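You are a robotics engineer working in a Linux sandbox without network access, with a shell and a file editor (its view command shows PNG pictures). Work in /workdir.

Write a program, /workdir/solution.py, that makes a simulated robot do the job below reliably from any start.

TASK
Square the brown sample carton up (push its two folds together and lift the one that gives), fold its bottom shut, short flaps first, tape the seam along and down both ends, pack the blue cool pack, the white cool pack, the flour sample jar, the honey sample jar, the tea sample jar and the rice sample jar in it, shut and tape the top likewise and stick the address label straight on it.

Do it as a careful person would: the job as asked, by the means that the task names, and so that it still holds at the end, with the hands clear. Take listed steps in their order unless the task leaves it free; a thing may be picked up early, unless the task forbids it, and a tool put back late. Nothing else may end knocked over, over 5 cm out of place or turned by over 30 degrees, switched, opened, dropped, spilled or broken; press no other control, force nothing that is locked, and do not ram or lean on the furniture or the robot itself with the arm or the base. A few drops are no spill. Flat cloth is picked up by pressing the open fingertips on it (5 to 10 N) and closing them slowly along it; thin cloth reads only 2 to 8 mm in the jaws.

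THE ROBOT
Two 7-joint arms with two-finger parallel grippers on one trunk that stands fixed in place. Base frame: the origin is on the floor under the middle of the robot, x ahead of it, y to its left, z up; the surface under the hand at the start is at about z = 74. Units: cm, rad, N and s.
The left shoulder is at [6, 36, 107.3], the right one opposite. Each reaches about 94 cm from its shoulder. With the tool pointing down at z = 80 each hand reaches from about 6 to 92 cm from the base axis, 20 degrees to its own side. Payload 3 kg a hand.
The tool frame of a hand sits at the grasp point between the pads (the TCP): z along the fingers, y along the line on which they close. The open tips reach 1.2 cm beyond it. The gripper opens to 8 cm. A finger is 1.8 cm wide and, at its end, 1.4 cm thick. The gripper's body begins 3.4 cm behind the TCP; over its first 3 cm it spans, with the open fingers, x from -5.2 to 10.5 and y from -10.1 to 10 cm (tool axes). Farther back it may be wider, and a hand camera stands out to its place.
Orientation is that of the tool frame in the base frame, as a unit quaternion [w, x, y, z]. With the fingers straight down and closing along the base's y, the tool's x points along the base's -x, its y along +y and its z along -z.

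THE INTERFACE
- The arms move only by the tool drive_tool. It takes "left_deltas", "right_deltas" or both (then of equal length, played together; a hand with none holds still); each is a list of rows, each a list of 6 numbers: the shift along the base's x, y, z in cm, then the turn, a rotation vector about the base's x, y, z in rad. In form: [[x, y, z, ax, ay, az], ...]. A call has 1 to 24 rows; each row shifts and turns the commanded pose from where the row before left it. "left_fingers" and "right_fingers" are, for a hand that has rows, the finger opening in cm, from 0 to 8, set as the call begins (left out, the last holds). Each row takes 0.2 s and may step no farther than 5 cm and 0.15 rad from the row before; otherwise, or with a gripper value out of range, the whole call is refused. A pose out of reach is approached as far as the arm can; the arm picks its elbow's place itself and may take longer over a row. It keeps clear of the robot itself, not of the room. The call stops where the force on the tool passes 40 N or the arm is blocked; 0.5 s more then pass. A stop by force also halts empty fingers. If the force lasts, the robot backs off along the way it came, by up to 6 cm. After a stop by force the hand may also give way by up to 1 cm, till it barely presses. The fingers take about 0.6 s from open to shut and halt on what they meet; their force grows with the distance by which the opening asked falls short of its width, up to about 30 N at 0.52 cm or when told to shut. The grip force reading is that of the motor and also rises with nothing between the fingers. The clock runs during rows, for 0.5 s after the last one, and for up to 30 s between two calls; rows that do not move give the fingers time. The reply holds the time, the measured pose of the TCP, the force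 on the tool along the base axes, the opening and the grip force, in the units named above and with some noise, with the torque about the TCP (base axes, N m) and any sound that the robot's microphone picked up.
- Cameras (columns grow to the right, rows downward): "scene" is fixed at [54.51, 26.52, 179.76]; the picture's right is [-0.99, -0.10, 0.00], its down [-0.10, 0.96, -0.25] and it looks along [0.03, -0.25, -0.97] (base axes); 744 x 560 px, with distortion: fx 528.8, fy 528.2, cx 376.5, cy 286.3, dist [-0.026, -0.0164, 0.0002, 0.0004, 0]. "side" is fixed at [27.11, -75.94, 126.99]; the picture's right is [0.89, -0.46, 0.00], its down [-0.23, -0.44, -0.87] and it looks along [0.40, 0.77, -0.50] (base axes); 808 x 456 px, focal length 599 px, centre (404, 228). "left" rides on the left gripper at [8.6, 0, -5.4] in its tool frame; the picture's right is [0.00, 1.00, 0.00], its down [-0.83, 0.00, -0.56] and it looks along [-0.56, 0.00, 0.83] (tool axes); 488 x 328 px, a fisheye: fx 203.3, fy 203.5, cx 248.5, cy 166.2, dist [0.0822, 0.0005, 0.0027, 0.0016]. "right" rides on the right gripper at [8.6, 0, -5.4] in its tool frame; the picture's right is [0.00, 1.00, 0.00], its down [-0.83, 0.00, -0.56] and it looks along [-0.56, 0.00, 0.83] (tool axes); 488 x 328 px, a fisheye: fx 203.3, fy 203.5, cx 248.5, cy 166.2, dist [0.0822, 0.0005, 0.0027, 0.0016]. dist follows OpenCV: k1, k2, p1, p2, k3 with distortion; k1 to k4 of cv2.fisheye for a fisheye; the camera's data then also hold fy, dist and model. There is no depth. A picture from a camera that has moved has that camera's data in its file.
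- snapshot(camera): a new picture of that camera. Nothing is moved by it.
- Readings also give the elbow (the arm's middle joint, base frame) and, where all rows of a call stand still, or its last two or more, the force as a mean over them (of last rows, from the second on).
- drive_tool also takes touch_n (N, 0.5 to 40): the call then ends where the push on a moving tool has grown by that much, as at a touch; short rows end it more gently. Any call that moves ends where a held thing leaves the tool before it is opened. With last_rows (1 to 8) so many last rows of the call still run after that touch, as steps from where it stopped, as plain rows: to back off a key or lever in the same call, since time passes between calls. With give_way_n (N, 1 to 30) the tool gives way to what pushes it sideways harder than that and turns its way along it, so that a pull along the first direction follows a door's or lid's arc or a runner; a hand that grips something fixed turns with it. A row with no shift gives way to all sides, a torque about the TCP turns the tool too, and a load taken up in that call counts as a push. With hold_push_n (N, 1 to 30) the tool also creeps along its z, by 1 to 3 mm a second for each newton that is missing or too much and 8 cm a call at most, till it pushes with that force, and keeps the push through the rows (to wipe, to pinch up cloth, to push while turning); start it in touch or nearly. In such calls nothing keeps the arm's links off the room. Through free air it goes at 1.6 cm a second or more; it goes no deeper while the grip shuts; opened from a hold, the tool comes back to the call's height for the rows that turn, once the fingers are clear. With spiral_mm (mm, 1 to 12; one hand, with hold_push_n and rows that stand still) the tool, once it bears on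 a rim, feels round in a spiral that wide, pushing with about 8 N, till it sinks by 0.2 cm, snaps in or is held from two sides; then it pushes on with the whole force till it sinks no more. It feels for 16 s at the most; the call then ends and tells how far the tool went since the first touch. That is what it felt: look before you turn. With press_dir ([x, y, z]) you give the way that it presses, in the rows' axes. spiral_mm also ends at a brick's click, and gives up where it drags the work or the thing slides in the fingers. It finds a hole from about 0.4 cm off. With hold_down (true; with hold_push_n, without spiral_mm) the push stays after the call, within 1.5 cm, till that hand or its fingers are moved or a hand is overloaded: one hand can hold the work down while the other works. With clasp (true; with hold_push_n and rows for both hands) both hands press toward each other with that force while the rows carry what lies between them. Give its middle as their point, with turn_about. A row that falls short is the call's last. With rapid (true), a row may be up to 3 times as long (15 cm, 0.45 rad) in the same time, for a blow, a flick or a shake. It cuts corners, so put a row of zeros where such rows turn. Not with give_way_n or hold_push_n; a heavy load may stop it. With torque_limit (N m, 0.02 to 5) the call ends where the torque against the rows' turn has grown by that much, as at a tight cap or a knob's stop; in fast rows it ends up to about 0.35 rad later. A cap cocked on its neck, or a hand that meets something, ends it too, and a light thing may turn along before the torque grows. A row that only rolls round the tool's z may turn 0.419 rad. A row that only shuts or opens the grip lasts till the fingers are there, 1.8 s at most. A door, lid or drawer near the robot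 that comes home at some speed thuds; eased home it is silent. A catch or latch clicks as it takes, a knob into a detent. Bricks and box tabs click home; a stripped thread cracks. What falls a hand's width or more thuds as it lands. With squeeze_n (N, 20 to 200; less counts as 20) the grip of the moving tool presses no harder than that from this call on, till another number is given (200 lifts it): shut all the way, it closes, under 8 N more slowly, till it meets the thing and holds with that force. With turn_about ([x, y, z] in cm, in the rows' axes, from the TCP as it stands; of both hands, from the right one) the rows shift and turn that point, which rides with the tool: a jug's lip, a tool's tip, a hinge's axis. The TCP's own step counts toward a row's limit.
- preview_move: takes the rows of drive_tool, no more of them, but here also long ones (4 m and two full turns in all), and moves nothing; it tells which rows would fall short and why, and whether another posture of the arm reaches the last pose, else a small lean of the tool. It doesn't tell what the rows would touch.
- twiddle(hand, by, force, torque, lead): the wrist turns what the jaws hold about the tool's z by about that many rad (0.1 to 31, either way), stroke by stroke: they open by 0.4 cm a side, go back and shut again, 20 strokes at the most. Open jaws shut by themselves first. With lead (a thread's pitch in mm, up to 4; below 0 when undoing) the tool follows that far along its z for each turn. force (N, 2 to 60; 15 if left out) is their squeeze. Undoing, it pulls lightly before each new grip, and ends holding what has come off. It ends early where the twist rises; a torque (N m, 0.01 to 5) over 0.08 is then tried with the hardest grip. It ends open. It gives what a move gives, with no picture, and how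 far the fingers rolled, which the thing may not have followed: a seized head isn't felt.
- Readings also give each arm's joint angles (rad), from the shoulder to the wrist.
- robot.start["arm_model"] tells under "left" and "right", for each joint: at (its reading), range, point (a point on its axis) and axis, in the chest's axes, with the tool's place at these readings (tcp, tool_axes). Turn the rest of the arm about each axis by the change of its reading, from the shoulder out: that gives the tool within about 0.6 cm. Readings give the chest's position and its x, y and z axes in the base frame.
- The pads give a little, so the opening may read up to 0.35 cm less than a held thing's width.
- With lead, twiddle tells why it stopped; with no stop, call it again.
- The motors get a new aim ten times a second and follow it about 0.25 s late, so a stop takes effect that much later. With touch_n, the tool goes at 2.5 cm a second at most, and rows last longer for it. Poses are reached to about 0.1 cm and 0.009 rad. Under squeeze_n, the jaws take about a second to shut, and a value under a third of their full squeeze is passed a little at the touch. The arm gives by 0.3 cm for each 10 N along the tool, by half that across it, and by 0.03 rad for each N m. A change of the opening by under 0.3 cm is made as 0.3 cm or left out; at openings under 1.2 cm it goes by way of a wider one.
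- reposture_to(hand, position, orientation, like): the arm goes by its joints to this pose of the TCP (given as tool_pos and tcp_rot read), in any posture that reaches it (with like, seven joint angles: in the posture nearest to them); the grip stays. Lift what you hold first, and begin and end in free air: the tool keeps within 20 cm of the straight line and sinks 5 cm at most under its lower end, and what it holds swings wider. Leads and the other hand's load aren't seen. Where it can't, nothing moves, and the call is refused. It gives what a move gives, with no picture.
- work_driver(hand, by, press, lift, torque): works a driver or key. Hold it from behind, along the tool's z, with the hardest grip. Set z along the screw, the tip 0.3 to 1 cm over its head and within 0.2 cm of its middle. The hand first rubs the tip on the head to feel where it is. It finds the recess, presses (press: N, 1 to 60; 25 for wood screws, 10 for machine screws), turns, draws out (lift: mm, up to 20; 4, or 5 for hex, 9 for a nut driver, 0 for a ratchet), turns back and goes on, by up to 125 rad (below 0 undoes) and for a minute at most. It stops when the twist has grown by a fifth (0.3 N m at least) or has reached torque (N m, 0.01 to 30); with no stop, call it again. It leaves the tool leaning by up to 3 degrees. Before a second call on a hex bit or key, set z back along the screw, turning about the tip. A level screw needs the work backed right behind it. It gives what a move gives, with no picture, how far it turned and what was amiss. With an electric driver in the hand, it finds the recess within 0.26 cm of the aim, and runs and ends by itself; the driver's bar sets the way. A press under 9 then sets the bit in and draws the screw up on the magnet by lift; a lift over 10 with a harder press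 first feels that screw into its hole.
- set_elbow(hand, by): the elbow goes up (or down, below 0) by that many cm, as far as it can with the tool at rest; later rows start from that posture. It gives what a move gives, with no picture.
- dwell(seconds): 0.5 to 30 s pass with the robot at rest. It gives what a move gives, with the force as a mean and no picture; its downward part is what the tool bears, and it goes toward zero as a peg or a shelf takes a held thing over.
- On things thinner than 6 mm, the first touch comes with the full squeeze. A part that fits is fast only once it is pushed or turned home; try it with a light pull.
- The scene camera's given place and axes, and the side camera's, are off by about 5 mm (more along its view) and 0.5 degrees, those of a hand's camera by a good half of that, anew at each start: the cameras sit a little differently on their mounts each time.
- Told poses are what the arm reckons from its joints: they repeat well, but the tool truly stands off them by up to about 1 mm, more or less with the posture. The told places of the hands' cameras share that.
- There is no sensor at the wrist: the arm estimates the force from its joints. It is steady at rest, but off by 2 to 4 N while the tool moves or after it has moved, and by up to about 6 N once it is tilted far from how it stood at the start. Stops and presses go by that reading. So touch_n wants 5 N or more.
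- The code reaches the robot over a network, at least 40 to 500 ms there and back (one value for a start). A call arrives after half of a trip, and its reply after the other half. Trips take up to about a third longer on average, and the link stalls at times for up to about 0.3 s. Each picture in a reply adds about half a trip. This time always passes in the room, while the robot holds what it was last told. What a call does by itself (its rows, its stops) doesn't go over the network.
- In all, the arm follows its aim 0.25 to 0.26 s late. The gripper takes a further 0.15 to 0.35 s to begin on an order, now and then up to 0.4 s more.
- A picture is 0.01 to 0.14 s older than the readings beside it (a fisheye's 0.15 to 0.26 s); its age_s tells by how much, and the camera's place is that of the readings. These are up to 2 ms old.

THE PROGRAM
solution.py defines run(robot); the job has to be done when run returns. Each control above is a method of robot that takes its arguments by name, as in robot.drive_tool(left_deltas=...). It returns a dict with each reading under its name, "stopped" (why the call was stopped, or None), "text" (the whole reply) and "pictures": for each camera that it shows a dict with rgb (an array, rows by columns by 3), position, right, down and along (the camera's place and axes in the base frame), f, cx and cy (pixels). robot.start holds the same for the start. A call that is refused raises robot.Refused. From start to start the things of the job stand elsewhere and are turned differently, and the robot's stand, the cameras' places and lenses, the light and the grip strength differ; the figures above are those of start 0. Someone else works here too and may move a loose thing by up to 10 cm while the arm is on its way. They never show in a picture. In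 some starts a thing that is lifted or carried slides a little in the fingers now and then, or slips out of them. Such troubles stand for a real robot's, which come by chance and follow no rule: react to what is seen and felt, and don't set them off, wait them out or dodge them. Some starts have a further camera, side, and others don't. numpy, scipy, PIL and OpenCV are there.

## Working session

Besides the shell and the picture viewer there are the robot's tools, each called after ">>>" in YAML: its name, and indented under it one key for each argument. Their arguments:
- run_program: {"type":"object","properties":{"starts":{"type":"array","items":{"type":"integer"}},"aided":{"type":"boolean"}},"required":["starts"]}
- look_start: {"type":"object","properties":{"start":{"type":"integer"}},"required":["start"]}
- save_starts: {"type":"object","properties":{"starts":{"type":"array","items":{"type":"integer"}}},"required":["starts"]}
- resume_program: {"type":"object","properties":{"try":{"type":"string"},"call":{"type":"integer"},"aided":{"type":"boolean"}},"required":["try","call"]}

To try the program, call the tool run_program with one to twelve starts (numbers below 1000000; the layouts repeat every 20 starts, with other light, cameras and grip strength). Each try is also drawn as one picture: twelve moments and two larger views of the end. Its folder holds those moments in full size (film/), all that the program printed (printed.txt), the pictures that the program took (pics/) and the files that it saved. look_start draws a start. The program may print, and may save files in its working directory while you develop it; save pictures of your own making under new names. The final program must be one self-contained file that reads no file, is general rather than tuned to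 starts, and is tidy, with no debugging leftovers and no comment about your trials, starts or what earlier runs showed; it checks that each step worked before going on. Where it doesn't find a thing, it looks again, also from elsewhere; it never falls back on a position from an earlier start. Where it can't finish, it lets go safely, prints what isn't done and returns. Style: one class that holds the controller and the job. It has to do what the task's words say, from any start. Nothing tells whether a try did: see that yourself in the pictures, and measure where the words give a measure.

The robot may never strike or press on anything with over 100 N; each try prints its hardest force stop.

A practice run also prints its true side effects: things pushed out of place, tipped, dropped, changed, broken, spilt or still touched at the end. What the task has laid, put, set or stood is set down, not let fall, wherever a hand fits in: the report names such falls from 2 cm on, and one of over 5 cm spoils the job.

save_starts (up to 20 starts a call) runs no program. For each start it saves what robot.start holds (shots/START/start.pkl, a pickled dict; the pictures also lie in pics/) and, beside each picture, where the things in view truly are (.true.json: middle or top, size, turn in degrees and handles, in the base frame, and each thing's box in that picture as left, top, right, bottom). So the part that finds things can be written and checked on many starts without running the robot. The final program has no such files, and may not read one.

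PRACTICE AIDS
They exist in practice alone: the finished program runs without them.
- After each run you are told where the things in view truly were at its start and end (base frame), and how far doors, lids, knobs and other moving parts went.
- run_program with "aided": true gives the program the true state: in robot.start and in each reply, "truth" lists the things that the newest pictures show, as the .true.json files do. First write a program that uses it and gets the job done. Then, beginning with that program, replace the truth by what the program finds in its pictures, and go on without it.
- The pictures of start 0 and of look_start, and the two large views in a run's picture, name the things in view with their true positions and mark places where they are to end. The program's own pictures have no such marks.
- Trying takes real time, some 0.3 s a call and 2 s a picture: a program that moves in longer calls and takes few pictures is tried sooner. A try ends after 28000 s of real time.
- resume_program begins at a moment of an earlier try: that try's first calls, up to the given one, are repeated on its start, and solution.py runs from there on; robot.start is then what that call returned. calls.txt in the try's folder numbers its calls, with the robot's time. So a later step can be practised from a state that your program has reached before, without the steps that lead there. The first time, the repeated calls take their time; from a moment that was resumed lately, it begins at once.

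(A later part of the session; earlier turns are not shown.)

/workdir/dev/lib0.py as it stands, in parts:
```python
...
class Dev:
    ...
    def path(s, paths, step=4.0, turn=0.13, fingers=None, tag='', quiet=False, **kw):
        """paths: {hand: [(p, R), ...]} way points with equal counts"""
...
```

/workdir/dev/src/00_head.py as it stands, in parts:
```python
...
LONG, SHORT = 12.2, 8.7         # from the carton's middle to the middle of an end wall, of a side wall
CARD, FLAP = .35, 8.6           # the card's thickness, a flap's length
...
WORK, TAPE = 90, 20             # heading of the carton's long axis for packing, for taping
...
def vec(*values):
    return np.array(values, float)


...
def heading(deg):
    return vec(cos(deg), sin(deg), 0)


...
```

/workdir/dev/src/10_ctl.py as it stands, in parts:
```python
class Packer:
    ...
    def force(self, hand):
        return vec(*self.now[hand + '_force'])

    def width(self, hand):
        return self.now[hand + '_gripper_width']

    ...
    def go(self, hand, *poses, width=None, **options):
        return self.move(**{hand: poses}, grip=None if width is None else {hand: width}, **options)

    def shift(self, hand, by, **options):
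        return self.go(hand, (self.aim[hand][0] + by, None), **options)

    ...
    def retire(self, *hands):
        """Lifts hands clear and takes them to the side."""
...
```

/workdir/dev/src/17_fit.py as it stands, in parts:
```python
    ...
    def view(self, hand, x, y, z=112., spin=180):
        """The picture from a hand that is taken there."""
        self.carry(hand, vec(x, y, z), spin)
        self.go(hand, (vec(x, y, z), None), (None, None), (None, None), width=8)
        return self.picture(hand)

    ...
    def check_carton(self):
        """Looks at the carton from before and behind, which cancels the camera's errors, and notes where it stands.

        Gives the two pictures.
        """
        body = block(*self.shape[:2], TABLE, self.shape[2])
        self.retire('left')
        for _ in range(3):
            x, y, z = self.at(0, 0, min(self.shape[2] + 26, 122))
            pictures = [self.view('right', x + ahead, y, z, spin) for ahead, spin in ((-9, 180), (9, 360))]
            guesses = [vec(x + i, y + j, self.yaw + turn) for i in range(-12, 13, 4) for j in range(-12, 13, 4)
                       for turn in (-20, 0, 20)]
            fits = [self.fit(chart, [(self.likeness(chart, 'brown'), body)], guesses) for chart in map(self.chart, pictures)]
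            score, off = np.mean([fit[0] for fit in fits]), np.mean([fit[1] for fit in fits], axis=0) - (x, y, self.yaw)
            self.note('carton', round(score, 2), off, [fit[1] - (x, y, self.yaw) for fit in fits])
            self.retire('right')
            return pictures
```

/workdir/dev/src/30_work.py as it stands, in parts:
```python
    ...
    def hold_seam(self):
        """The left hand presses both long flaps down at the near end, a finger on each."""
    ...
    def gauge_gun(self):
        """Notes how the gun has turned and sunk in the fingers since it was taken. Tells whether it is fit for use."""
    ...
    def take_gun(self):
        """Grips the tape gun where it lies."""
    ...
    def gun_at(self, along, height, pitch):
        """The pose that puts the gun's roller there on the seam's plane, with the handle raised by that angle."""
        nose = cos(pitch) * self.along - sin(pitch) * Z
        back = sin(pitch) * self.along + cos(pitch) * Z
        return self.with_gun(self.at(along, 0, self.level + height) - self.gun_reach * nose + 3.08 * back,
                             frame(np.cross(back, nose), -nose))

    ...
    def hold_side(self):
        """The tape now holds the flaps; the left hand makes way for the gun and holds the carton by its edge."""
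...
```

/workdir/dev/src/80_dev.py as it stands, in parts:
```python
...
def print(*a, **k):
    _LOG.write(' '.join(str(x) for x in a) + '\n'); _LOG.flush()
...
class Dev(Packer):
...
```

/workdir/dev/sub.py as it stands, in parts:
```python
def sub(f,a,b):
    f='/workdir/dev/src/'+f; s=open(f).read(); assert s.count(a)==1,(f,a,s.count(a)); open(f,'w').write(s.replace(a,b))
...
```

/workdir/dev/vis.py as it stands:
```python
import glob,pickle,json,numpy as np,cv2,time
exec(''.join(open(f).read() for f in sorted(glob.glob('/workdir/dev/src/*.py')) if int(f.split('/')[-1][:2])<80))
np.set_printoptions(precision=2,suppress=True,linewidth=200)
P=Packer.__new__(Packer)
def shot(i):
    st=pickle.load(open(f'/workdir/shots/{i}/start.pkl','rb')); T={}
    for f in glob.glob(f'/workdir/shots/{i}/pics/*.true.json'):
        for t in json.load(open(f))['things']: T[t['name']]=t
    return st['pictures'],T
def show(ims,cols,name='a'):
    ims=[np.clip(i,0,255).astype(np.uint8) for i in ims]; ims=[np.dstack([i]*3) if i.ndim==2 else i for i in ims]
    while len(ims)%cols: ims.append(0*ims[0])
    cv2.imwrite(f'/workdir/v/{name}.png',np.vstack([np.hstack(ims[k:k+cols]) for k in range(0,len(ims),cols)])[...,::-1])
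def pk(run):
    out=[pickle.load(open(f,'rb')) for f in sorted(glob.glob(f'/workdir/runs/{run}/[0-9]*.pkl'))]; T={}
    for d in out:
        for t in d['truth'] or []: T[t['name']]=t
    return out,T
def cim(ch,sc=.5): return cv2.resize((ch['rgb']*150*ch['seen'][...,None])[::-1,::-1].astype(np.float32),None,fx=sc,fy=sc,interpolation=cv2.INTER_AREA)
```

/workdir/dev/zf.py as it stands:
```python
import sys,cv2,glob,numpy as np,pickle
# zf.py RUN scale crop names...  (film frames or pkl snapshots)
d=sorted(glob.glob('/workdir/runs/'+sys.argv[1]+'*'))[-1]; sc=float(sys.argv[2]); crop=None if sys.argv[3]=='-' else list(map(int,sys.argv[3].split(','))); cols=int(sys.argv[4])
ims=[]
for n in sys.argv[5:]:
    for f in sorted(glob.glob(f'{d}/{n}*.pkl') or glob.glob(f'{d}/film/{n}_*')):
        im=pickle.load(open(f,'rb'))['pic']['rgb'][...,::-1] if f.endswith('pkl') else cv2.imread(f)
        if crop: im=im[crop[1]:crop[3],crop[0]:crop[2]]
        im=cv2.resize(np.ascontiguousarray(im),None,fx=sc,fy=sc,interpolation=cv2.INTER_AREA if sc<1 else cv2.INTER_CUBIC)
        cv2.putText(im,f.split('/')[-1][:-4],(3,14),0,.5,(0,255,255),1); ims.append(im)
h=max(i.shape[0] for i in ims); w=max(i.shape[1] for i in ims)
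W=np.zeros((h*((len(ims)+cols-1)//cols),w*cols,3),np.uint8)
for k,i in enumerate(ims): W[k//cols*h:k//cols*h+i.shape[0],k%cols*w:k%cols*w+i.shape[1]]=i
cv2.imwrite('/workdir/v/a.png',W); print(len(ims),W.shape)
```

View /workdir/v/a.png

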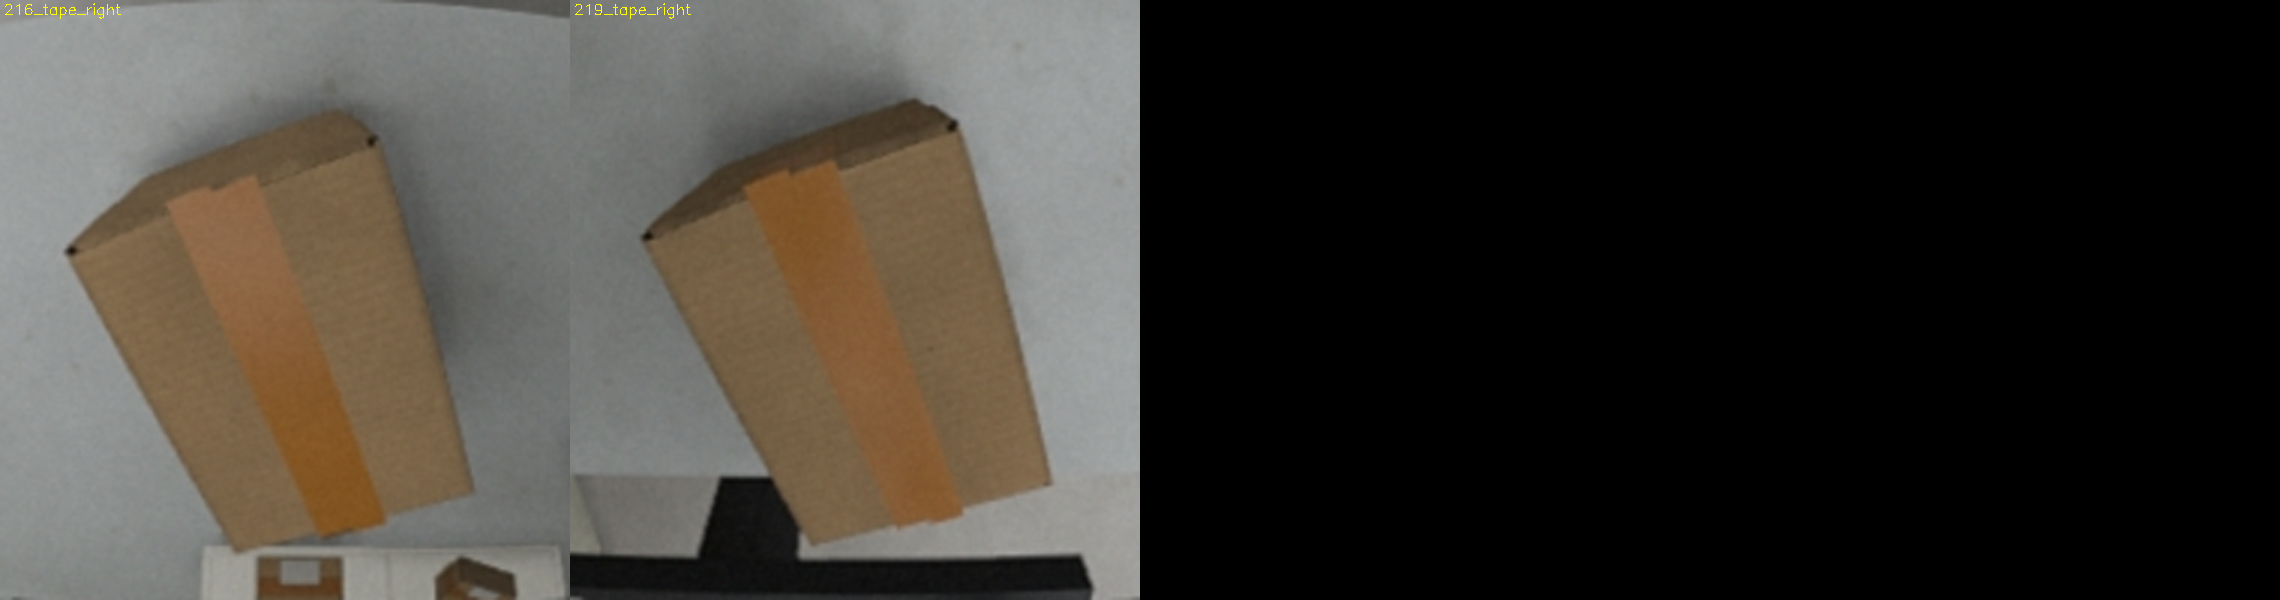

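```bash
cd /workdir/runs; for d in 057_start* 054_start5 054_start4 054_start10; do echo "## $d"; grep -B2 -A6 "note near" $d/log.txt | sed -E 's/^\[([0-9]+)\] [0-9]+s [a-z0-9]+ R\[[^ ]* //; s/ w2.*G\[[^ ]*//; s/ (fb|kb|lb|rb|ft|kt|lt|rt|lw)=[0-9]+//g; s/   note near/N/' | tr '\n' ' ' | sed 's/--/\n/g'; echo; done; echo; for d in 057_start*; do echo "## $d"; grep -B14 -A1 "note far" $d/log.txt | sed -E 's/^\[([0-9]+)\] [0-9]+s [a-z0-9]+ R\[[^ ]* //; s/ w2.*G\[[^ ]*//; s/ (fb|kb|lb|rb|ft|kt|lt|rt|lw)=[0-9]+//g; s/   note gauge.*/G/' | tr '\n' ' ' | sed 's/--/\n/g'; echo; done
```

```text
## 057_start10
F[-3,3,-4] F[-6,3,-2] N 0.877277919770572 F[-7,2,-4] F[-5,4,-2] | ~rip F[-6,2,-1] | ~rip F[-6,2,-3] F[-6,1,-3] | ~snap F[-2,5,-3] 
 F[-2,3,-4] F[-4,3,-5] N 0.35691771657824667 F[-6,2,-5] | ~rip F[-5,3,-2] | ~rip F[-5,3,-4] | ~rip F[-3,4,-2] | ~snap,rip F[-6,2,-4] | ~snap F[0,4,-3] 
## 057_start11
F[1,-2,-3] F[-4,-4,-3] N 0.7998786322711204 F[-4,-3,-4] | ~rip F[-3,-3,-4] F[-4,-3,-5] | ~rip F[-3,-4,-3] F[-4,-3,-2] | ~snap F[0,-3,-4] 
 F[-3,-4,-3] F[-4,-4,-3] N 0.6922879845562342 F[-4,-3,-3] F[-4,-2,-3] | ~rip F[-3,-5,-3] | ~rip F[-2,-5,-2] F[-4,-4,-4] | ~snap F[1,-1,-2] 
## 057_start8
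F[0,0,-4] F[-3,-2,-5] N 0.8807456129671625 F[-4,-2,-4] F[-1,0,-4] F[-2,0,-3] F[-3,-1,-5] F[-5,-1,-3] | ~snap F[1,0,-4] 
 F[-2,-2,-5] F[-3,-1,-5] N 0.5691502753018458 F[-2,-2,-4] F[-2,-2,-3] F[-1,0,-3] F[-2,-1,-3] F[-4,-2,-4] | ~snap F[1,0,-6] 
## 054_start5
F[2,-4,-5] F[0,-5,-4] N 0.8419403433668293 F[-2,-6,-5] | ~rip F[-1,-5,-4] F[-1,-5,-4] F[-2,-6,-4] F[-2,-6,-6] | ~snap F[2,-5,-6] 
 F[-1,-7,-6] F[-2,-8,-5] | ~rip N 0.7595938241516453 F[-3,-8,-5] F[-2,-7,-4] | ~rip F[-2,-6,-4] | ~rip F[-1,-5,-6] | ~snap,rip F[-4,-7,-6] | ~snap F[3,-5,-7] 
## 054_start4
F[-2,2,-2] F[-6,0,-1] N 0.8320450859347233 F[-6,2,0] F[-6,0,-3] F[-4,4,-2] F[-5,2,-1] F[-6,0,-3] | ~snap F[-2,4,-4] 
 F[-4,2,-2] F[-5,1,-2] N 0.3044417600067746 F[-6,1,-1] | ~rip F[-7,2,-2] F[-6,2,-2] F[-6,2,-1] F[-7,1,-1] | ~snap,rip,snap F[-2,4,-3] 
## 054_start10
F[-2,4,-5] F[-2,2,-2] | ~rip N 0.7957205292548544 F[-5,3,-2] F[-5,3,-1] | ~rip F[-3,4,-2] | ~rip F[-4,3,-3] F[-4,2,-4] | ~snap F[-1,5,-4] 

## 057_start10
F[0,4,-4] F[0,5,-3] F[-1,4,-3] F[0,5,-5] F[2,6,-2] F[2,5,-3] F[4,6,-4] F[0,5,-5] | ~rip,rip G F[-1,5,-4] F[-1,2,-3] F[0,2,-1] | ~rip F[0,2,5] F[0,4,7]    note far 0.676192411746559 top 0.8542857142857059 F[2,5,7] | ~rip,rip 
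 F[-1,4,-3] F[1,5,-5] F[0,4,-3] F[-1,5,-3] F[1,6,-3] F[3,6,-4] F[0,4,-4] | ~rip,snap,rip,rip G F[0,3,-5] F[-2,4,-4] F[0,4,-2] F[0,4,-2] F[1,4,3] | ~rip F[2,4,5]    note far 0.9176188623140149 top 0.6314285714285688 F[1,4,6] | ~rip,rip 
## 057_start11
F[-1,-4,-3] F[0,-2,-4] F[0,-3,-4] F[0,-3,-3] F[2,-1,-3] F[3,-2,-5] F[4,-1,-4] F[1,-3,-3] | ~rip,rip G F[-1,-2,-2] F[0,-2,2] | ~rip F[0,-2,5] F[0,-2,7] F[0,-1,9]    note far 0.7820199801619339 top 1.0742857142857047 F[0,-1,9] | ~rip,rip 
 F[4,0,-3] F[4,-1,-3] F[4,0,-3] F[4,0,-3] F[4,0,-2] F[4,0,-2] F[4,1,-2] F[4,1,-2] F[1,-2,-3] | ~snap,rip,rip G F[0,-1,-3] F[1,-1,-3] F[2,-1,3] | ~rip F[2,-2,6]    note far -0.37237545006050965 top 1.017142857142855 F[2,-2,7] | ~rip,rip 
## 057_start8
G F[0,-1,-4] F[1,-1,-5] F[1,-1,-5] F[1,-1,-4] F[3,0,-5] F[3,2,-4] F[4,2,-5] F[1,0,-4] | ~rip,rip G F[0,1,-5] F[0,-1,-3] F[2,0,0] | ~rip F[2,1,5]    note far 0.9048608962747018 top 1.0657142857142758 F[1,1,3] | ~rip,rip 
 F[4,2,-5] F[6,1,-4] F[6,2,-4] F[6,1,-6] F[6,2,-5] F[5,3,-4] F[6,2,-4] F[1,1,-5] | ~snap,rip,rip,rip G F[2,-1,-6] F[1,0,-4] F[2,-1,-6] F[1,-1,3] F[1,-1,5]    note far -0.13660227822422932 top 0.8171428571428521 F[4,1,6] | ~rip,rip 
```

```bash
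cd /workdir/dev; ./lf 057_start11 tape2 150 | sed -n 16,36p | sed -E 's/ (ft|kt|lt|rt)=[0-9]+//g'; ./lf 057_start8 tape2 150 | sed -n 15,33p | sed -E 's/ (ft|kt|lt|rt)=[0-9]+//g'; python3 - <<'E'
import glob,pickle,cv2,numpy as np
ims=[]
for r in ('10','11','8'):
    for f in sorted(glob.glob(f'/workdir/runs/057_start{r}/*_tape2_right.pkl'))[-2:]:
        im=pickle.load(open(f,'rb'))['pic']['rgb'][45:125,160:300,::-1]
        ims.append(cv2.resize(np.clip(im*1.5,0,255).astype(np.uint8),None,fx=4,fy=4,interpolation=cv2.INTER_CUBIC))
cv2.imwrite('/workdir/v/a.png',np.vstack([np.hstack(ims[0::2]),np.hstack(ims[1::2])]))
E
```

```text
433 L[49.5,-22.8,85.8] F[1,2,17] w5.9 C[53.9,-12.0,79.2]y21t90 G[-4.7,1.8,0.0]t0
434 L[49.5,-22.8,85.8] F[1,3,18] w5.9 C[53.9,-12.0,79.2]y21t90 G[-4.7,1.8,0.0]t0
435 L[49.5,-22.8,85.8] F[1,4,20] w5.9 C[53.9,-12.0,79.2]y21t90 G[-4.7,1.7,0.0]t0
436 R[52.8,-65.8,79.9] F[0,-1,-2] w2.2g29 C[53.9,-12.0,79.2]y21t90 G[-4.8,1.7,-0.0]t0
437 R[70.4,-34.2,107.6] F[0,-3,-1] w2.2g29 C[53.9,-12.0,79.2]y21t90 G[-4.8,1.7,0.0]t90
438 R[73.9,-13.7,107.6] F[1,-3,-3] w2.2g29 C[53.9,-12.0,79.2]y21t90 G[-4.8,1.8,0.1]t90
   note gauge [ 0.   -0.03 -0.01] 0.04
440 R[73.4,-13.9,98.1] F[2,-3,-4] w2.2g29 C[53.9,-12.0,79.2]y21t90 G[-4.8,1.7,0.1]t90
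441 R[72.4,-14.3,98.1] F[2,-2,-3] w2.2g29 C[53.9,-12.0,79.2]y21t90 G[-4.8,1.7,0.1]t90
442 R[72.1,-14.4,98.1] F[1,-2,-2] w2.2g29 C[53.9,-12.0,79.2]y21t90 G[-4.7,1.6,0.0]t90
443 R[71.7,-14.5,98.1] F[1,-1,-3] w2.2g29 C[53.9,-12.0,79.2]y21t90 G[-4.8,1.8,0.0]t90
444 R[71.5,-14.6,98.1] F[2,0,-4] w2.2g29 C[53.9,-12.0,79.2]y21t90 G[-4.7,1.7,0.1]t90
445 R[71.3,-14.6,98.1] F[3,-1,-3] w2.2g29 C[53.9,-12.0,79.2]y21t90 G[-4.8,1.8,0.1]t90
446 R[71.1,-14.7,98.1] F[4,-2,-2] w2.2g29 C[53.9,-12.0,79.2]y21t90 G[-4.8,1.8,0.0]t90 | ~rip
447 R[70.9,-14.8,98.1] F[4,0,-2] w2.2g29 C[53.9,-12.0,79.2]y21t90 G[-4.8,1.8,0.1]t90
448 R[70.9,-14.8,98.2] F[4,0,-3] w2.2g29 C[53.9,-12.0,79.2]y21t90 G[-4.8,1.8,0.0]t90
449 R[70.8,-14.8,98.2] F[4,-1,-3] w2.2g29 C[53.9,-12.0,79.2]y21t90 G[-4.8,1.8,0.0]t90
450 R[70.6,-14.8,98.2] F[4,0,-3] w2.2g29 C[53.9,-12.0,79.2]y21t90 G[-4.7,1.9,0.0]t90
451 R[70.5,-14.9,98.2] F[4,0,-3] w2.2g29 C[53.9,-12.0,79.2]y21t90 G[-4.8,1.9,0.1]t90
452 R[70.4,-15.0,98.2] F[4,0,-2] w2.2g29 C[53.9,-12.0,79.2]y21t90 G[-4.8,1.9,0.1]t90
453 R[70.4,-15.0,98.1] F[4,0,-2] w2.2g29 C[53.9,-12.0,79.2]y21t90 G[-4.8,1.9,0.0]t90
477 L[49.4,-22.9,85.8] F[1,0,12] w5.9 C[53.9,-11.9,79.2]y20t90 G[-4.6,1.7,-0.0]t0
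478 L[49.4,-22.9,85.7] F[-2,3,15] w5.9 C[53.9,-11.9,79.2]y20t90 G[-4.6,1.7,-0.0]t0
479 L[49.4,-22.9,85.7] F[1,1,14] w5.9 C[53.9,-11.9,79.2]y20t90 G[-4.6,1.8,-0.0]t0
480 L[49.4,-22.9,85.7] F[0,3,19] w5.9 C[53.9,-11.9,79.2]y20t90 G[-4.6,1.7,0.0]t0
481 L[49.4,-22.9,85.7] F[0,2,19] w5.9 C[53.9,-11.9,79.2]y20t90 G[-4.6,1.7,0.0]t0
482 L[49.4,-22.9,85.7] F[-1,3,20] w5.9 C[53.9,-11.9,79.2]y20t90 G[-4.6,1.7,-0.0]t0
483 R[58.2,-65.8,80.0] F[0,0,-3] w2.2g28 C[53.9,-11.9,79.2]y20t90 G[-4.6,1.8,0.0]t0
484 R[70.4,-34.2,107.7] F[1,0,-4] w2.2g28 C[53.9,-11.9,79.2]y20t90 G[-4.7,1.7,-0.0]t90
485 R[74.0,-13.6,107.6] F[2,0,-5] w2.2g28 C[53.9,-11.9,79.2]y20t90 G[-4.6,1.7,-0.0]t90
   note gauge [-0.01 -0.03 -0.15] -0.09
487 R[73.4,-13.7,98.2] F[1,0,-4] w2.2g28 C[53.9,-11.9,79.2]y20t90 G[-4.7,1.7,-0.1]t90
488 R[72.5,-14.1,98.1] F[2,2,-4] w2.2g28 C[53.9,-11.9,79.2]y20t90 G[-4.7,1.7,0.0]t90
489 R[72.1,-14.2,98.1] F[3,0,-5] w2.2g27 C[53.9,-11.9,79.2]y20t90 G[-4.7,1.8,-0.0]t90
490 R[71.8,-14.3,98.0] F[1,0,-4] w2.2g28 C[53.9,-11.9,79.2]y20t90 G[-4.7,1.7,-0.1]t90
491 R[71.5,-14.4,98.1] F[4,0,-3] w2.2g28 C[53.9,-11.9,79.2]y20t90 G[-4.7,1.7,-0.1]t90
492 R[71.3,-14.5,98.1] F[5,1,-5] w2.2g28 C[53.9,-11.9,79.2]y20t90 G[-4.7,1.7,0.0]t90
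493 R[71.2,-14.6,98.1] F[5,1,-4] w2.2g29 C[53.9,-11.9,79.2]y20t90 G[-4.7,1.7,0.1]t90 | ~rip
494 R[71.0,-14.6,98.1] F[4,2,-5] w2.2g28 C[53.9,-11.9,79.2]y20t90 G[-4.7,1.7,-0.0]t90
495 R[70.9,-14.7,98.1] F[6,1,-4] w2.2g28 C[53.9,-11.9,79.2]y20t90 G[-4.6,1.9,-0.0]t90
```

View /workdir/v/a.png

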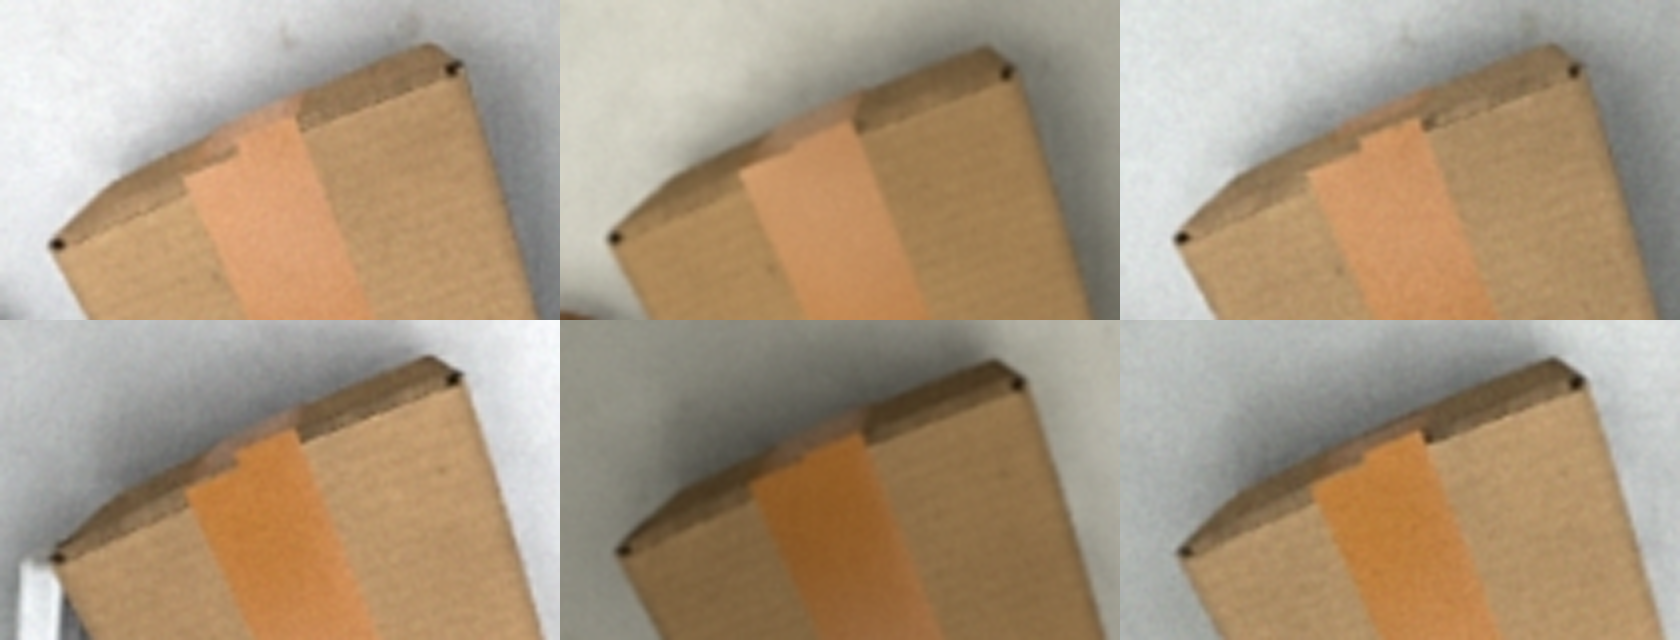

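```bash
cd /workdir/dev; cat > xt.py <<'E'

def tape_seam(self):
    end = LONG + CARD / 2
    self.retire('right')
    self.take_gun()
    self.hold_seam()
    self.shift('right', 3 * Z, step=1)
    p, axes = self.gun_at(6, 4, 86)
    self.go('right', (vec(min(self.aim['right'][0][0], 56), -54, 88), None), (p - 18 * self.across, axes),
            self.gun_at(end + 4, 4, 86), step=3, turn=.1)
    self.gauge_gun()
    self.go('right', self.gun_at(end + 4, 4, 86), self.gun_at(end + 3.5, -4.7, 86), step=3, turn=.1)
    def st(a, h, pitch):
        self.heard = ''
        self.go('right', self.gun_at(a, h, pitch), (None, None), (None, None), step=.6, turn=.06)
        print(f'X a={a:.2f} h={h:.2f} p={pitch:.0f} Fa={self.force("right") @ self.along:.1f} Fz={self.force("right")[2]:.1f} w={self.width("right"):.2f}', self.heard)
        return self.heard
    for far in end + np.arange(2.4, 0, -.15):
        if 'rip' in st(far, -4.7, 86): break
    far -= .2
    for h in np.arange(-4.7, .95, .4): st(far, h, 86)
    st(far - .4, 1.8, 86)
    self.gauge_gun()
    for top in np.arange(1.7, .2, -.15):
        if 'rip' in st(far - 1.2, top, 86): break
    top -= .25
    for a in np.arange(far - 1.2, far - 8.6, -.6): st(a, top, 88)
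    self.hold_side()
    self.gun_reach += top - .87
    near = -end - .8
    for along, height, pitch in ((0, .75, 70), (-6, .55, 52)): st(along, height, pitch)
    for a in np.arange(-7, near - .7, -.6): st(a, .4, max(40, 52 + (a + 6) * 2))
    st(near - 1.7, .3, 40); st(near - 1.9, -.8, 40)
    self.gauge_gun()
    for wall in near + np.arange(-1.6, 1.5, .15):
        if 'rip' in st(wall, -1.2, 40): break
    wall += .2
    for h in np.arange(-1.2, -4.9, -.4): st(wall, h, 40)
    self.gauge_gun()
    for pitch in range(42, 62, 2):
        if 'snap' in st(wall, -4.8, pitch): break
    self.go('right', self.gun_at(near - 4, -5, pitch), self.gun_at(near - 4, 5, pitch), step=1.5)
    self.shift('right', -18 * self.across + 6 * self.along)
    self.shift('left', 3 * Z, step=1.5)
Dev.tape_seam = tape_seam
E
python3 - <<'E'
import sys; sys.path.insert(0,'/workdir/dev')
from sub import *
sub('17_fit.py',"pictures = [self.view('right', x + ahead, y, z, spin) for ahead, spin in ((-9, 180), (9, 360))]",
"pictures = [self.view('right', *(vec(x, y, z) - 17 * heading(spin - 180)), spin) for spin in (TAPE + 180, TAPE + 360)]")
sub('17_fit.py',"min(self.shape[2] + 26, 122))","min(self.shape[2] + 24, 120))")
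E
cat sub.py | head -20; ./b notruth from=057_start8:tape until=tape x=xt.py
```

```text
def sub(f,a,b):
    f='/workdir/dev/src/'+f; s=open(f).read(); assert s.count(a)==1,(f,a,s.count(a)); open(f,'w').write(s.replace(a,b))
def fun(f,name,new):
    """replace a whole method"""
    import re
    f='/workdir/dev/src/'+f; s=open(f).read()
    m=re.search(r'(    @\w+\n)?    def '+name+r'\(.*?(?=\n    (def |@|# ---)|\Z)',s,re.S); assert m,name
    new=new.strip('\n'); open(f,'w').write(s[:m.start()]+(new+'\n' if new else '')+s[m.end()+(0 if new else 1):])
resume 057_start8 call 131
```

>>> resume_program:
  try: "057_start8"
  call: 131
  aided: true

```text
start 8: the program ran to its end; ended at 483 s after 146 calls; force stops 0; side effects: none; picture: runs/058_start8/film.png
truly, at the start (base frame, cm): brown sample carton middle [56.0, -2.4, 74.2], turned -74.0 degrees; blue cool pack middle [47.9, 17.7, 75.2], turned 35.0 degrees; brown sample carton inside top [51.7, -3.6, 82.8], turned -74.0 degrees; white cool pack middle [56.0, 32.0, 75.2], turned -94.0 degrees; flour sample jar middle [71.2, 33.1, 76.0], turned -133.0 degrees; honey sample jar middle [59.3, 19.8, 76.0], turned 86.0 degrees; tea sample jar middle [47.0, 32.5, 76.0], turned 23.0 degrees; rice sample jar middle [53.3, 40.5, 76.0], turned -62.0 degrees; address label middle [71.5, 16.5, 81.5], turned -65.0 degrees; brown sample carton back wall middle [60.6, -18.7, 75.2], turned to 178.0 degrees (shut 90.0, open 0.0); brown sample carton back top flap middle [69.6, -16.2, 75.2], turned to 0.0 degrees (shut 90.0, open 0.0); brown sample carton right wall middle [61.6, -22.1, 74.5], turned to 2.0 degrees (shut 90.0, open 0.0); brown sample carton back bottom flap middle [51.6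, -21.3, 75.2], turned to 0.0 degrees (shut 90.0, open 0.0); brown sample carton front top flap middle [65.0, 0.2, 74.2], turned to 0.0 degrees (shut 90.0, open 0.0); brown sample carton left wall middle [55.0, 1.0, 74.9], turned to 2.0 degrees (shut 90.0, open 0.0); brown sample carton left top flap middle [63.6, 3.4, 74.9], turned to 0.0 degrees (shut 90.0, open 0.0)
truly, at the end (base frame, cm): brown sample carton middle [54.6, -12.0, 87.6], turned -160.0 degrees; blue cool pack middle [47.9, 17.7, 75.2], turned 35.0 degrees; brown sample carton inside top [57.6, -20.1, 92.1], turned -160.0 degrees; white cool pack middle [56.0, 32.0, 75.2], turned -94.0 degrees; flour sample jar middle [71.2, 33.1, 76.0], turned -133.0 degrees; honey sample jar middle [59.3, 19.8, 76.0], turned 86.0 degrees; tea sample jar middle [47.0, 32.5, 76.0], turned 23.0 degrees; rice sample jar middle [53.3, 40.5, 76.0], turned -62.0 degrees; address label middle [71.5, 16.5, 81.5], turned -65.0 degrees; brown sample carton right bottom flap middle [50.0, -23.0, 92.3], turned to 89.9 degrees (shut 90.0, open 0.0); brown sample carton back bottom flap middle [58.7, -24.4, 92.7], turned to 89.9 degrees (shut 90.0, open 0.0); brown sample carton back wall middle [60.2, -28.4, 87.6], turned to 91.4 degrees (shut 90.0, open 0.0); brown sample carton right wall middle [45.9, -24.4, 87.6], turned to 88.6 degrees (shut 90.0, open 0.0); brown sample carton front bottom flap middle [56.1, -16.0, 92.7], turned to 90.1 degrees (shut 90.0, open 0.0); brown sample carton left bottom flap middle [64.7, -17.4, 92.3], turned to 89.9 degrees (shut 90.0, open 0.0); brown sample carton back top flap middle [60.1, -28.4, 78.3], turned to 1.2 degrees (shut 90.0, open 0.0)
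truly, parts that move: brown sample carton back wall turns from 90 (shut) to 0 (open) degrees: 178 at the start, 46.4 to 178 on the way, 91.4 at the end; brown sample carton back top flap turns from 90 (shut) to 0 (open) degrees: 0 at the start, -0.1 to 1.2 on the way, 1.2 at the end; brown sample carton right wall turns from 90 (shut) to 0 (open) degrees: 2 at the start, 2 to 133.6 on the way, 88.6 at the end; brown sample carton back bottom flap turns from 90 (shut) to 0 (open) degrees: 0 at the start, -0.2 to 90.3 on the way, 89.9 at the end; brown sample carton front top flap turns from 90 (shut) to 0 (open) degrees: 0 at the start, -0.3 to 1.1 on the way, 0.2 at the end; brown sample carton left wall turns from 90 (shut) to 0 (open) degrees: 2 at the start, 2 to 133.6 on the way, 88.6 at the end; brown sample carton left top flap turns from 90 (shut) to 0 (open) degrees: 0 at the start, 0 to 0 on the way, -0 at the end; brown sample carton right bottom flap turns from 90 (shut) to 0 (open) degrees: -0 at the start, -0 to 146.5 on the way, 89.9 at the end
```

```bash
cd /workdir/dev; grep -E "^X|note|Mishap|Error" ../runs/058_start8/log.txt | sed 's/heard: /~/; s/^X //; s/   note//' | cut -c1-60 | paste - - - | column -t -s$'\t' | cut -c1-200;  python3 zf.py 058_start8 3 120,0,370,200 2 $(ls ../runs/058_start8/*_tape_right.pkl | tail -2 | xargs -n1 basename | cut -c1-3)
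```

```text
2 (600, 1500, 3)bash: column: command not found
```

View /workdir/v/a.png

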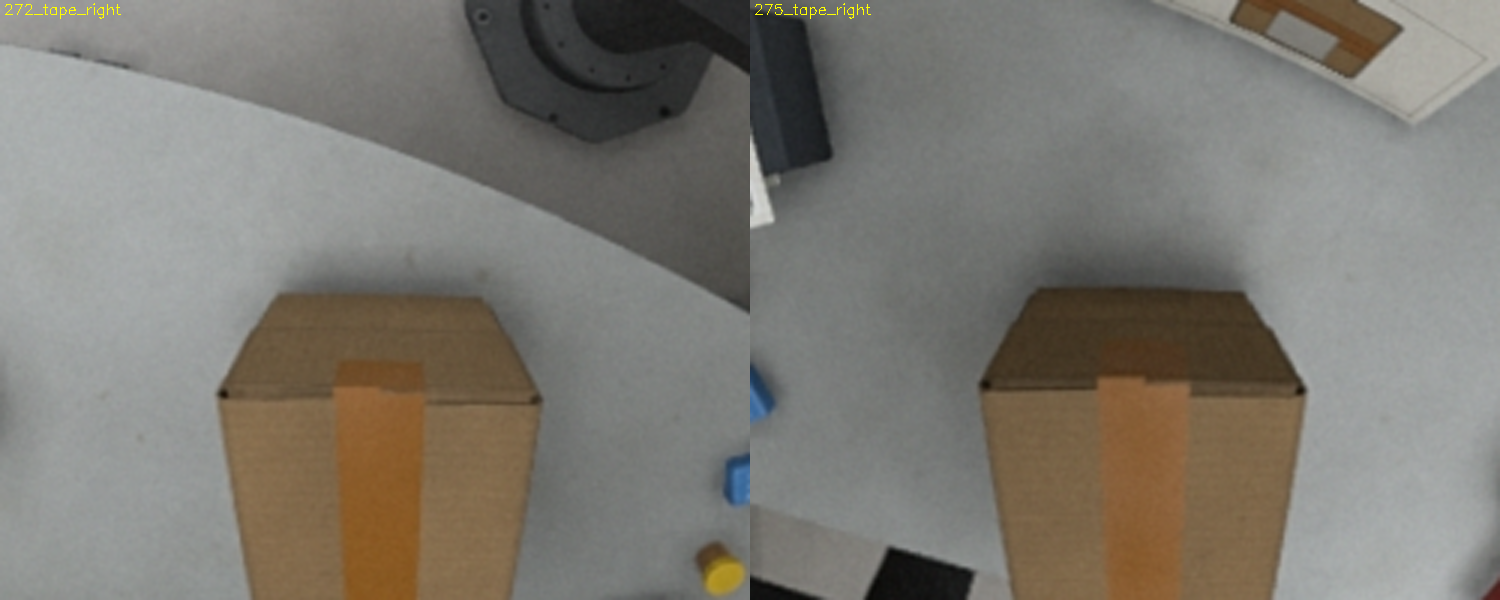

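```bash
cd /workdir/dev; grep -E "^X|note|Mishap|Error" ../runs/058_start8/log.txt | sed 's/heard: /~/; s/^X //; s/   note//; s/ w=2.2[0-9]//; s/[a-zA-Z]*=//g' | cut -c1-60 | paste -d'|' - - - - - - | cut -c1-240
```

```text
 spot tape gun 0.6 [ 66.5 -63.3  -0.5] err [ 0.2  0.1 -0.5] | gauge [-0.01 -0.31 -0.15] -0.1281492565262411|14.78 -4.70 86 -1.2 -4.8 2.18 |14.62 -4.70 86 0.4 -4.5 2.18 |14.47 -4.70 86 -0.3 -5.4 2.18 |14.32 -4.70 86 0.4 -4.8 2.18 
14.18 -4.70 86 0.6 -4.1 2.18 |14.03 -4.70 86 1.6 -3.0 2.18 |13.88 -4.70 86 3.3 -3.5 2.18 |13.73 -4.70 86 3.9 -4.0 2.18 |13.58 -4.70 86 3.8 -4.1 2.18 |13.43 -4.70 86 5.4 -5.4 ~rip
13.23 -4.70 86 5.5 -3.7 |13.23 -4.30 86 5.4 -6.0 |13.23 -3.90 86 4.7 -6.2 |13.23 -3.50 86 5.0 -4.4 ~rip|13.23 -3.10 86 4.9 -4.2 |13.23 -2.70 86 4.7 -5.8 
13.23 -2.30 86 5.2 -5.3 |13.23 -1.90 86 5.2 -4.8 |13.23 -1.50 86 4.9 -5.3 ~rip|13.23 -1.10 86 4.2 -5.1 |13.23 -0.70 86 4.6 -4.9 |13.23 -0.30 86 4.1 -6.1 
13.23 0.10 86 1.4 -3.0 |13.23 0.50 86 3.2 -1.9 |13.23 0.90 86 1.1 -5.5 2.18 |12.83 1.80 86 1.5 -4.4 2.18 | gauge [-0.01 -0.29 -0.16] -0.11451069372130773|12.03 1.70 86 0.6 -2.5 2.18 
12.03 1.55 86 0.9 -4.0 2.18 |12.03 1.40 86 1.2 -3.7 2.18 |12.03 1.25 86 2.1 0.1 2.18 ~rip|12.03 1.00 88 1.7 3.9 2.18 |11.43 1.00 88 2.0 4.8 2.18 |10.83 1.00 88 0.8 3.5 2.18 
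10.23 1.00 88 2.0 4.6 2.18 ~rip|9.63 1.00 88 1.8 3.4 2.18 |9.03 1.00 88 2.0 2.7 2.18 |8.43 1.00 88 3.2 4.0 2.18 ~rip|7.83 1.00 88 2.5 3.5 2.18 |7.23 1.00 88 1.6 2.8 2.18 
6.63 1.00 88 0.9 3.7 2.18 |6.03 1.00 88 2.0 3.5 2.18 ~rip|5.43 1.00 88 2.7 5.9 2.18 |4.83 1.00 88 2.4 4.1 2.18 |0.00 0.75 70 2.1 9.7 ~rip, rip|-6.00 0.55 52 0.8 3.3 ~rip, rip, rip
-7.00 0.40 50 0.7 2.2 ~rip|-7.60 0.40 49 0.1 4.9 |-8.20 0.40 48 1.8 5.2 |-8.80 0.40 46 1.4 1.8 ~rip|-9.40 0.40 45 1.3 2.5 |-10.00 0.40 44 -0.2 1.6 
-10.60 0.40 43 0.7 1.3 ~rip|-11.20 0.40 42 0.2 0.2 |-11.80 0.40 40 1.6 0.5 |-12.40 0.40 40 2.0 0.0 |-13.00 0.40 40 1.3 -5.3 2.18 |-13.60 0.40 40 2.5 -4.0 2.18 
-14.88 0.30 40 1.4 -4.0 2.18 |-15.08 -0.80 40 2.3 -2.8 2.18 | gauge [-0.01 -1.   -0.32] -0.09566440650318186|-14.78 -1.20 40 1.3 -4.4 2.18 |-14.62 -1.20 40 0.8 -5.8 2.18 |-14.48 -1.20 40 1.5 -5.3 2.18 
-14.33 -1.20 40 -0.7 -4.4 2.18 |-14.18 -1.20 40 0.6 -2.8 2.18 |-14.03 -1.20 40 0.2 -3.2 2.18 |-13.88 -1.20 40 0.3 -4.6 2.18 |-13.73 -1.20 40 1.0 -4.4 2.18 |-13.58 -1.20 40 -0.3 -4.4 2.18 
-13.43 -1.20 40 1.2 -4.1 2.18 |-13.28 -1.20 40 0.4 -4.9 2.18 |-13.13 -1.20 40 0.4 -4.0 2.18 |-12.98 -1.20 40 -2.6 -3.5 2.18 |-12.83 -1.20 40 -3.2 -2.7 |-12.68 -1.20 40 -3.0 -3.5 
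-12.53 -1.20 40 -3.3 -4.0 ~rip|-12.33 -1.20 40 -3.6 -4.2 ~rip|-12.33 -1.60 40 -2.4 -3.0 |-12.33 -2.00 40 -2.1 -3.7 |-12.33 -2.40 40 -3.6 -3.0 |-12.33 -2.80 40 -1.6 -4.9 
-12.33 -3.20 40 -1.8 -3.2 |-12.33 -3.60 40 -2.5 -3.0 |-12.33 -4.00 40 -3.8 -2.7 |-12.33 -4.40 40 -2.4 -3.3 |-12.33 -4.80 40 -1.4 -2.3 | gauge [ 0.09 -1.21  1.88] -0.14230465771707823
-12.33 -4.80 42 -2.5 -4.0 2.32 |-12.33 -4.80 44 -0.9 -2.8 2.32 |-12.33 -4.80 46 -3.7 -7.5 2.33 ~snap| spot tape gun 0.6 [ 66.6 -63.2  -0. ] err [ 0.1 -0.  -0. ] | carton 0.52 [ 0.5  -0.08 -0.44] [array([ 0.56, -0.27, -0.7 |
```

```bash
cd /workdir/dev
for d in ../runs/0[345]*; do g=$(grep -ohE " w2\.[23]g[0-9]+" $d/log.txt | sed 's/.*g//' | sort | uniq -c | sort -rn | head -1 | awk '{print $2}'); [ -n "$g" ] && echo -n "$(basename $d | sed 's/.*start//'):$g "; done | tr ' ' '\n' | sort -u | tr '\n' ' '; echo; grep -h "note table" ../runs/0[45]*/log.txt | sort | awk '{printf "%.0f/%.0f ", $3,$5}' | tr ' ' '\n' | sort -u | tr '\n' ' '; echo; cat kin.py | head -60; cat t4.py | head -30
```

```text
0:30 10:38 11:29 1:26 2:37 3:23 4:25 5:32 6:28 7:36 8:28 
20/65 20/66 30/77 30/84 35/73 35/84 35/85 35/89 40/83 45/80 45/94 
import numpy as np
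from scipy.spatial.transform import Rotation as Rot
class Arm:
    def __init__(s, m, chest=(0, 0, 107.3)):
        s.at = np.array(m['at']); s.lo, s.hi = np.array(m['range']).T
        s.pt = np.array(m['point']) + chest; s.ax = np.array(m['axis']); s.ax /= np.linalg.norm(s.ax, axis=1)[:, None]
        s.tcp = np.array(m['tcp']) + chest; s.R = np.array(m['tool_axes']).T
    def fk(s, q):
        R = np.eye(3); t = np.zeros(3); P = []; A = []
        for i in range(7):
            P.append(R @ s.pt[i] + t); A.append(R @ s.ax[i])
            a = s.ax[i]; K = np.array([[0, -a[2], a[1]], [a[2], 0, -a[0]], [-a[1], a[0], 0]]); d = q[i] - s.at[i]
            Ri = np.eye(3) + np.sin(d) * K + (1 - np.cos(d)) * K @ K
            t = t + R @ (s.pt[i] - Ri @ s.pt[i]); R = R @ Ri
        return R @ s.tcp + t, R @ s.R, np.array(P), np.array(A)
    def ik(s, p, R, q, n=60, center=0.0):
        q = np.array(q, float)
        for it in range(n):
            p0, R0, P, A = s.fk(q)
            e = np.r_[(p - p0) / 30, Rot.from_matrix(R @ R0.T).as_rotvec()]
            if np.linalg.norm(e) < 2e-4 and (not center or it > 15): break
            J = np.vstack([np.cross(A, p0 - P).T / 30, A.T])
            m = (2 * q - s.lo - s.hi) / (s.hi - s.lo); w = 1 / (1 + 20 * m ** 8)
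            Jw = J * w; Ji = Jw.T @ np.linalg.inv(Jw @ J.T + 1e-4 * np.eye(6))
            dq = Ji @ e
            if center: dq += (np.eye(7) - Ji @ J) @ (-center * m ** 5)
            dq *= min(1, .3 / np.abs(dq).max()); q = np.clip(q + dq, s.lo + .01, s.hi - .01)
        return q, np.linalg.norm(e)
    def margin(s, q): return np.minimum(q - s.lo, s.hi - q)
    def follow(s, poses, q, center=0.2):
        p0, R0 = s.fk(q)[:2]; out = []
        for p, R in poses:
            rv = Rot.from_matrix(R @ R0.T).as_rotvec(); n = int(max(np.linalg.norm(p - p0) / 6, np.linalg.norm(rv) / .25)) + 1
            for k in range(1, n + 1): q, e = s.ik(p0 + (p - p0) * k / n, Rot.from_rotvec(rv * k / n).as_matrix() @ R0, q, center=center)
            out.append((q, e)); p0, R0 = p, R
        return out
from vis import *
st=pickle.load(open('/workdir/shots/5/start.pkl','rb'))
class R: start=st
p=Packer(R); p.wall=200
def ik(hand,pose,like):
    pos,axes=pose
    def misfit(j):
        t,tool,_=p.arm(hand,j); return np.r_[t-pos,30*Rotation.from_matrix(tool@axes.T).as_rotvec(),.2*(j-like)]
    low,high=np.array(p.arms[hand]['range']).T+[[.06],[-.06]]
    r=optimize.least_squares(misfit,np.clip(like,low,high),bounds=(low,high)); return r.x,np.linalg.norm(r.fun[:6])
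for r in (43,50,56,64,72):
  for turn in (0,30,90,150,180):
    h=-25; x,y,_=vec(6,36,0)+r*heading(h); way=h+turn
    q,e=ik('left',(vec(x,y,77.1),leaning(-heading(way),58,heading(way))),np.array([.43,.2,0,2,0,1,np.radians(turn-180)]))
    print(r,turn,q,round(e,2),'out',round(p.arm('left',q)[2],1))
```

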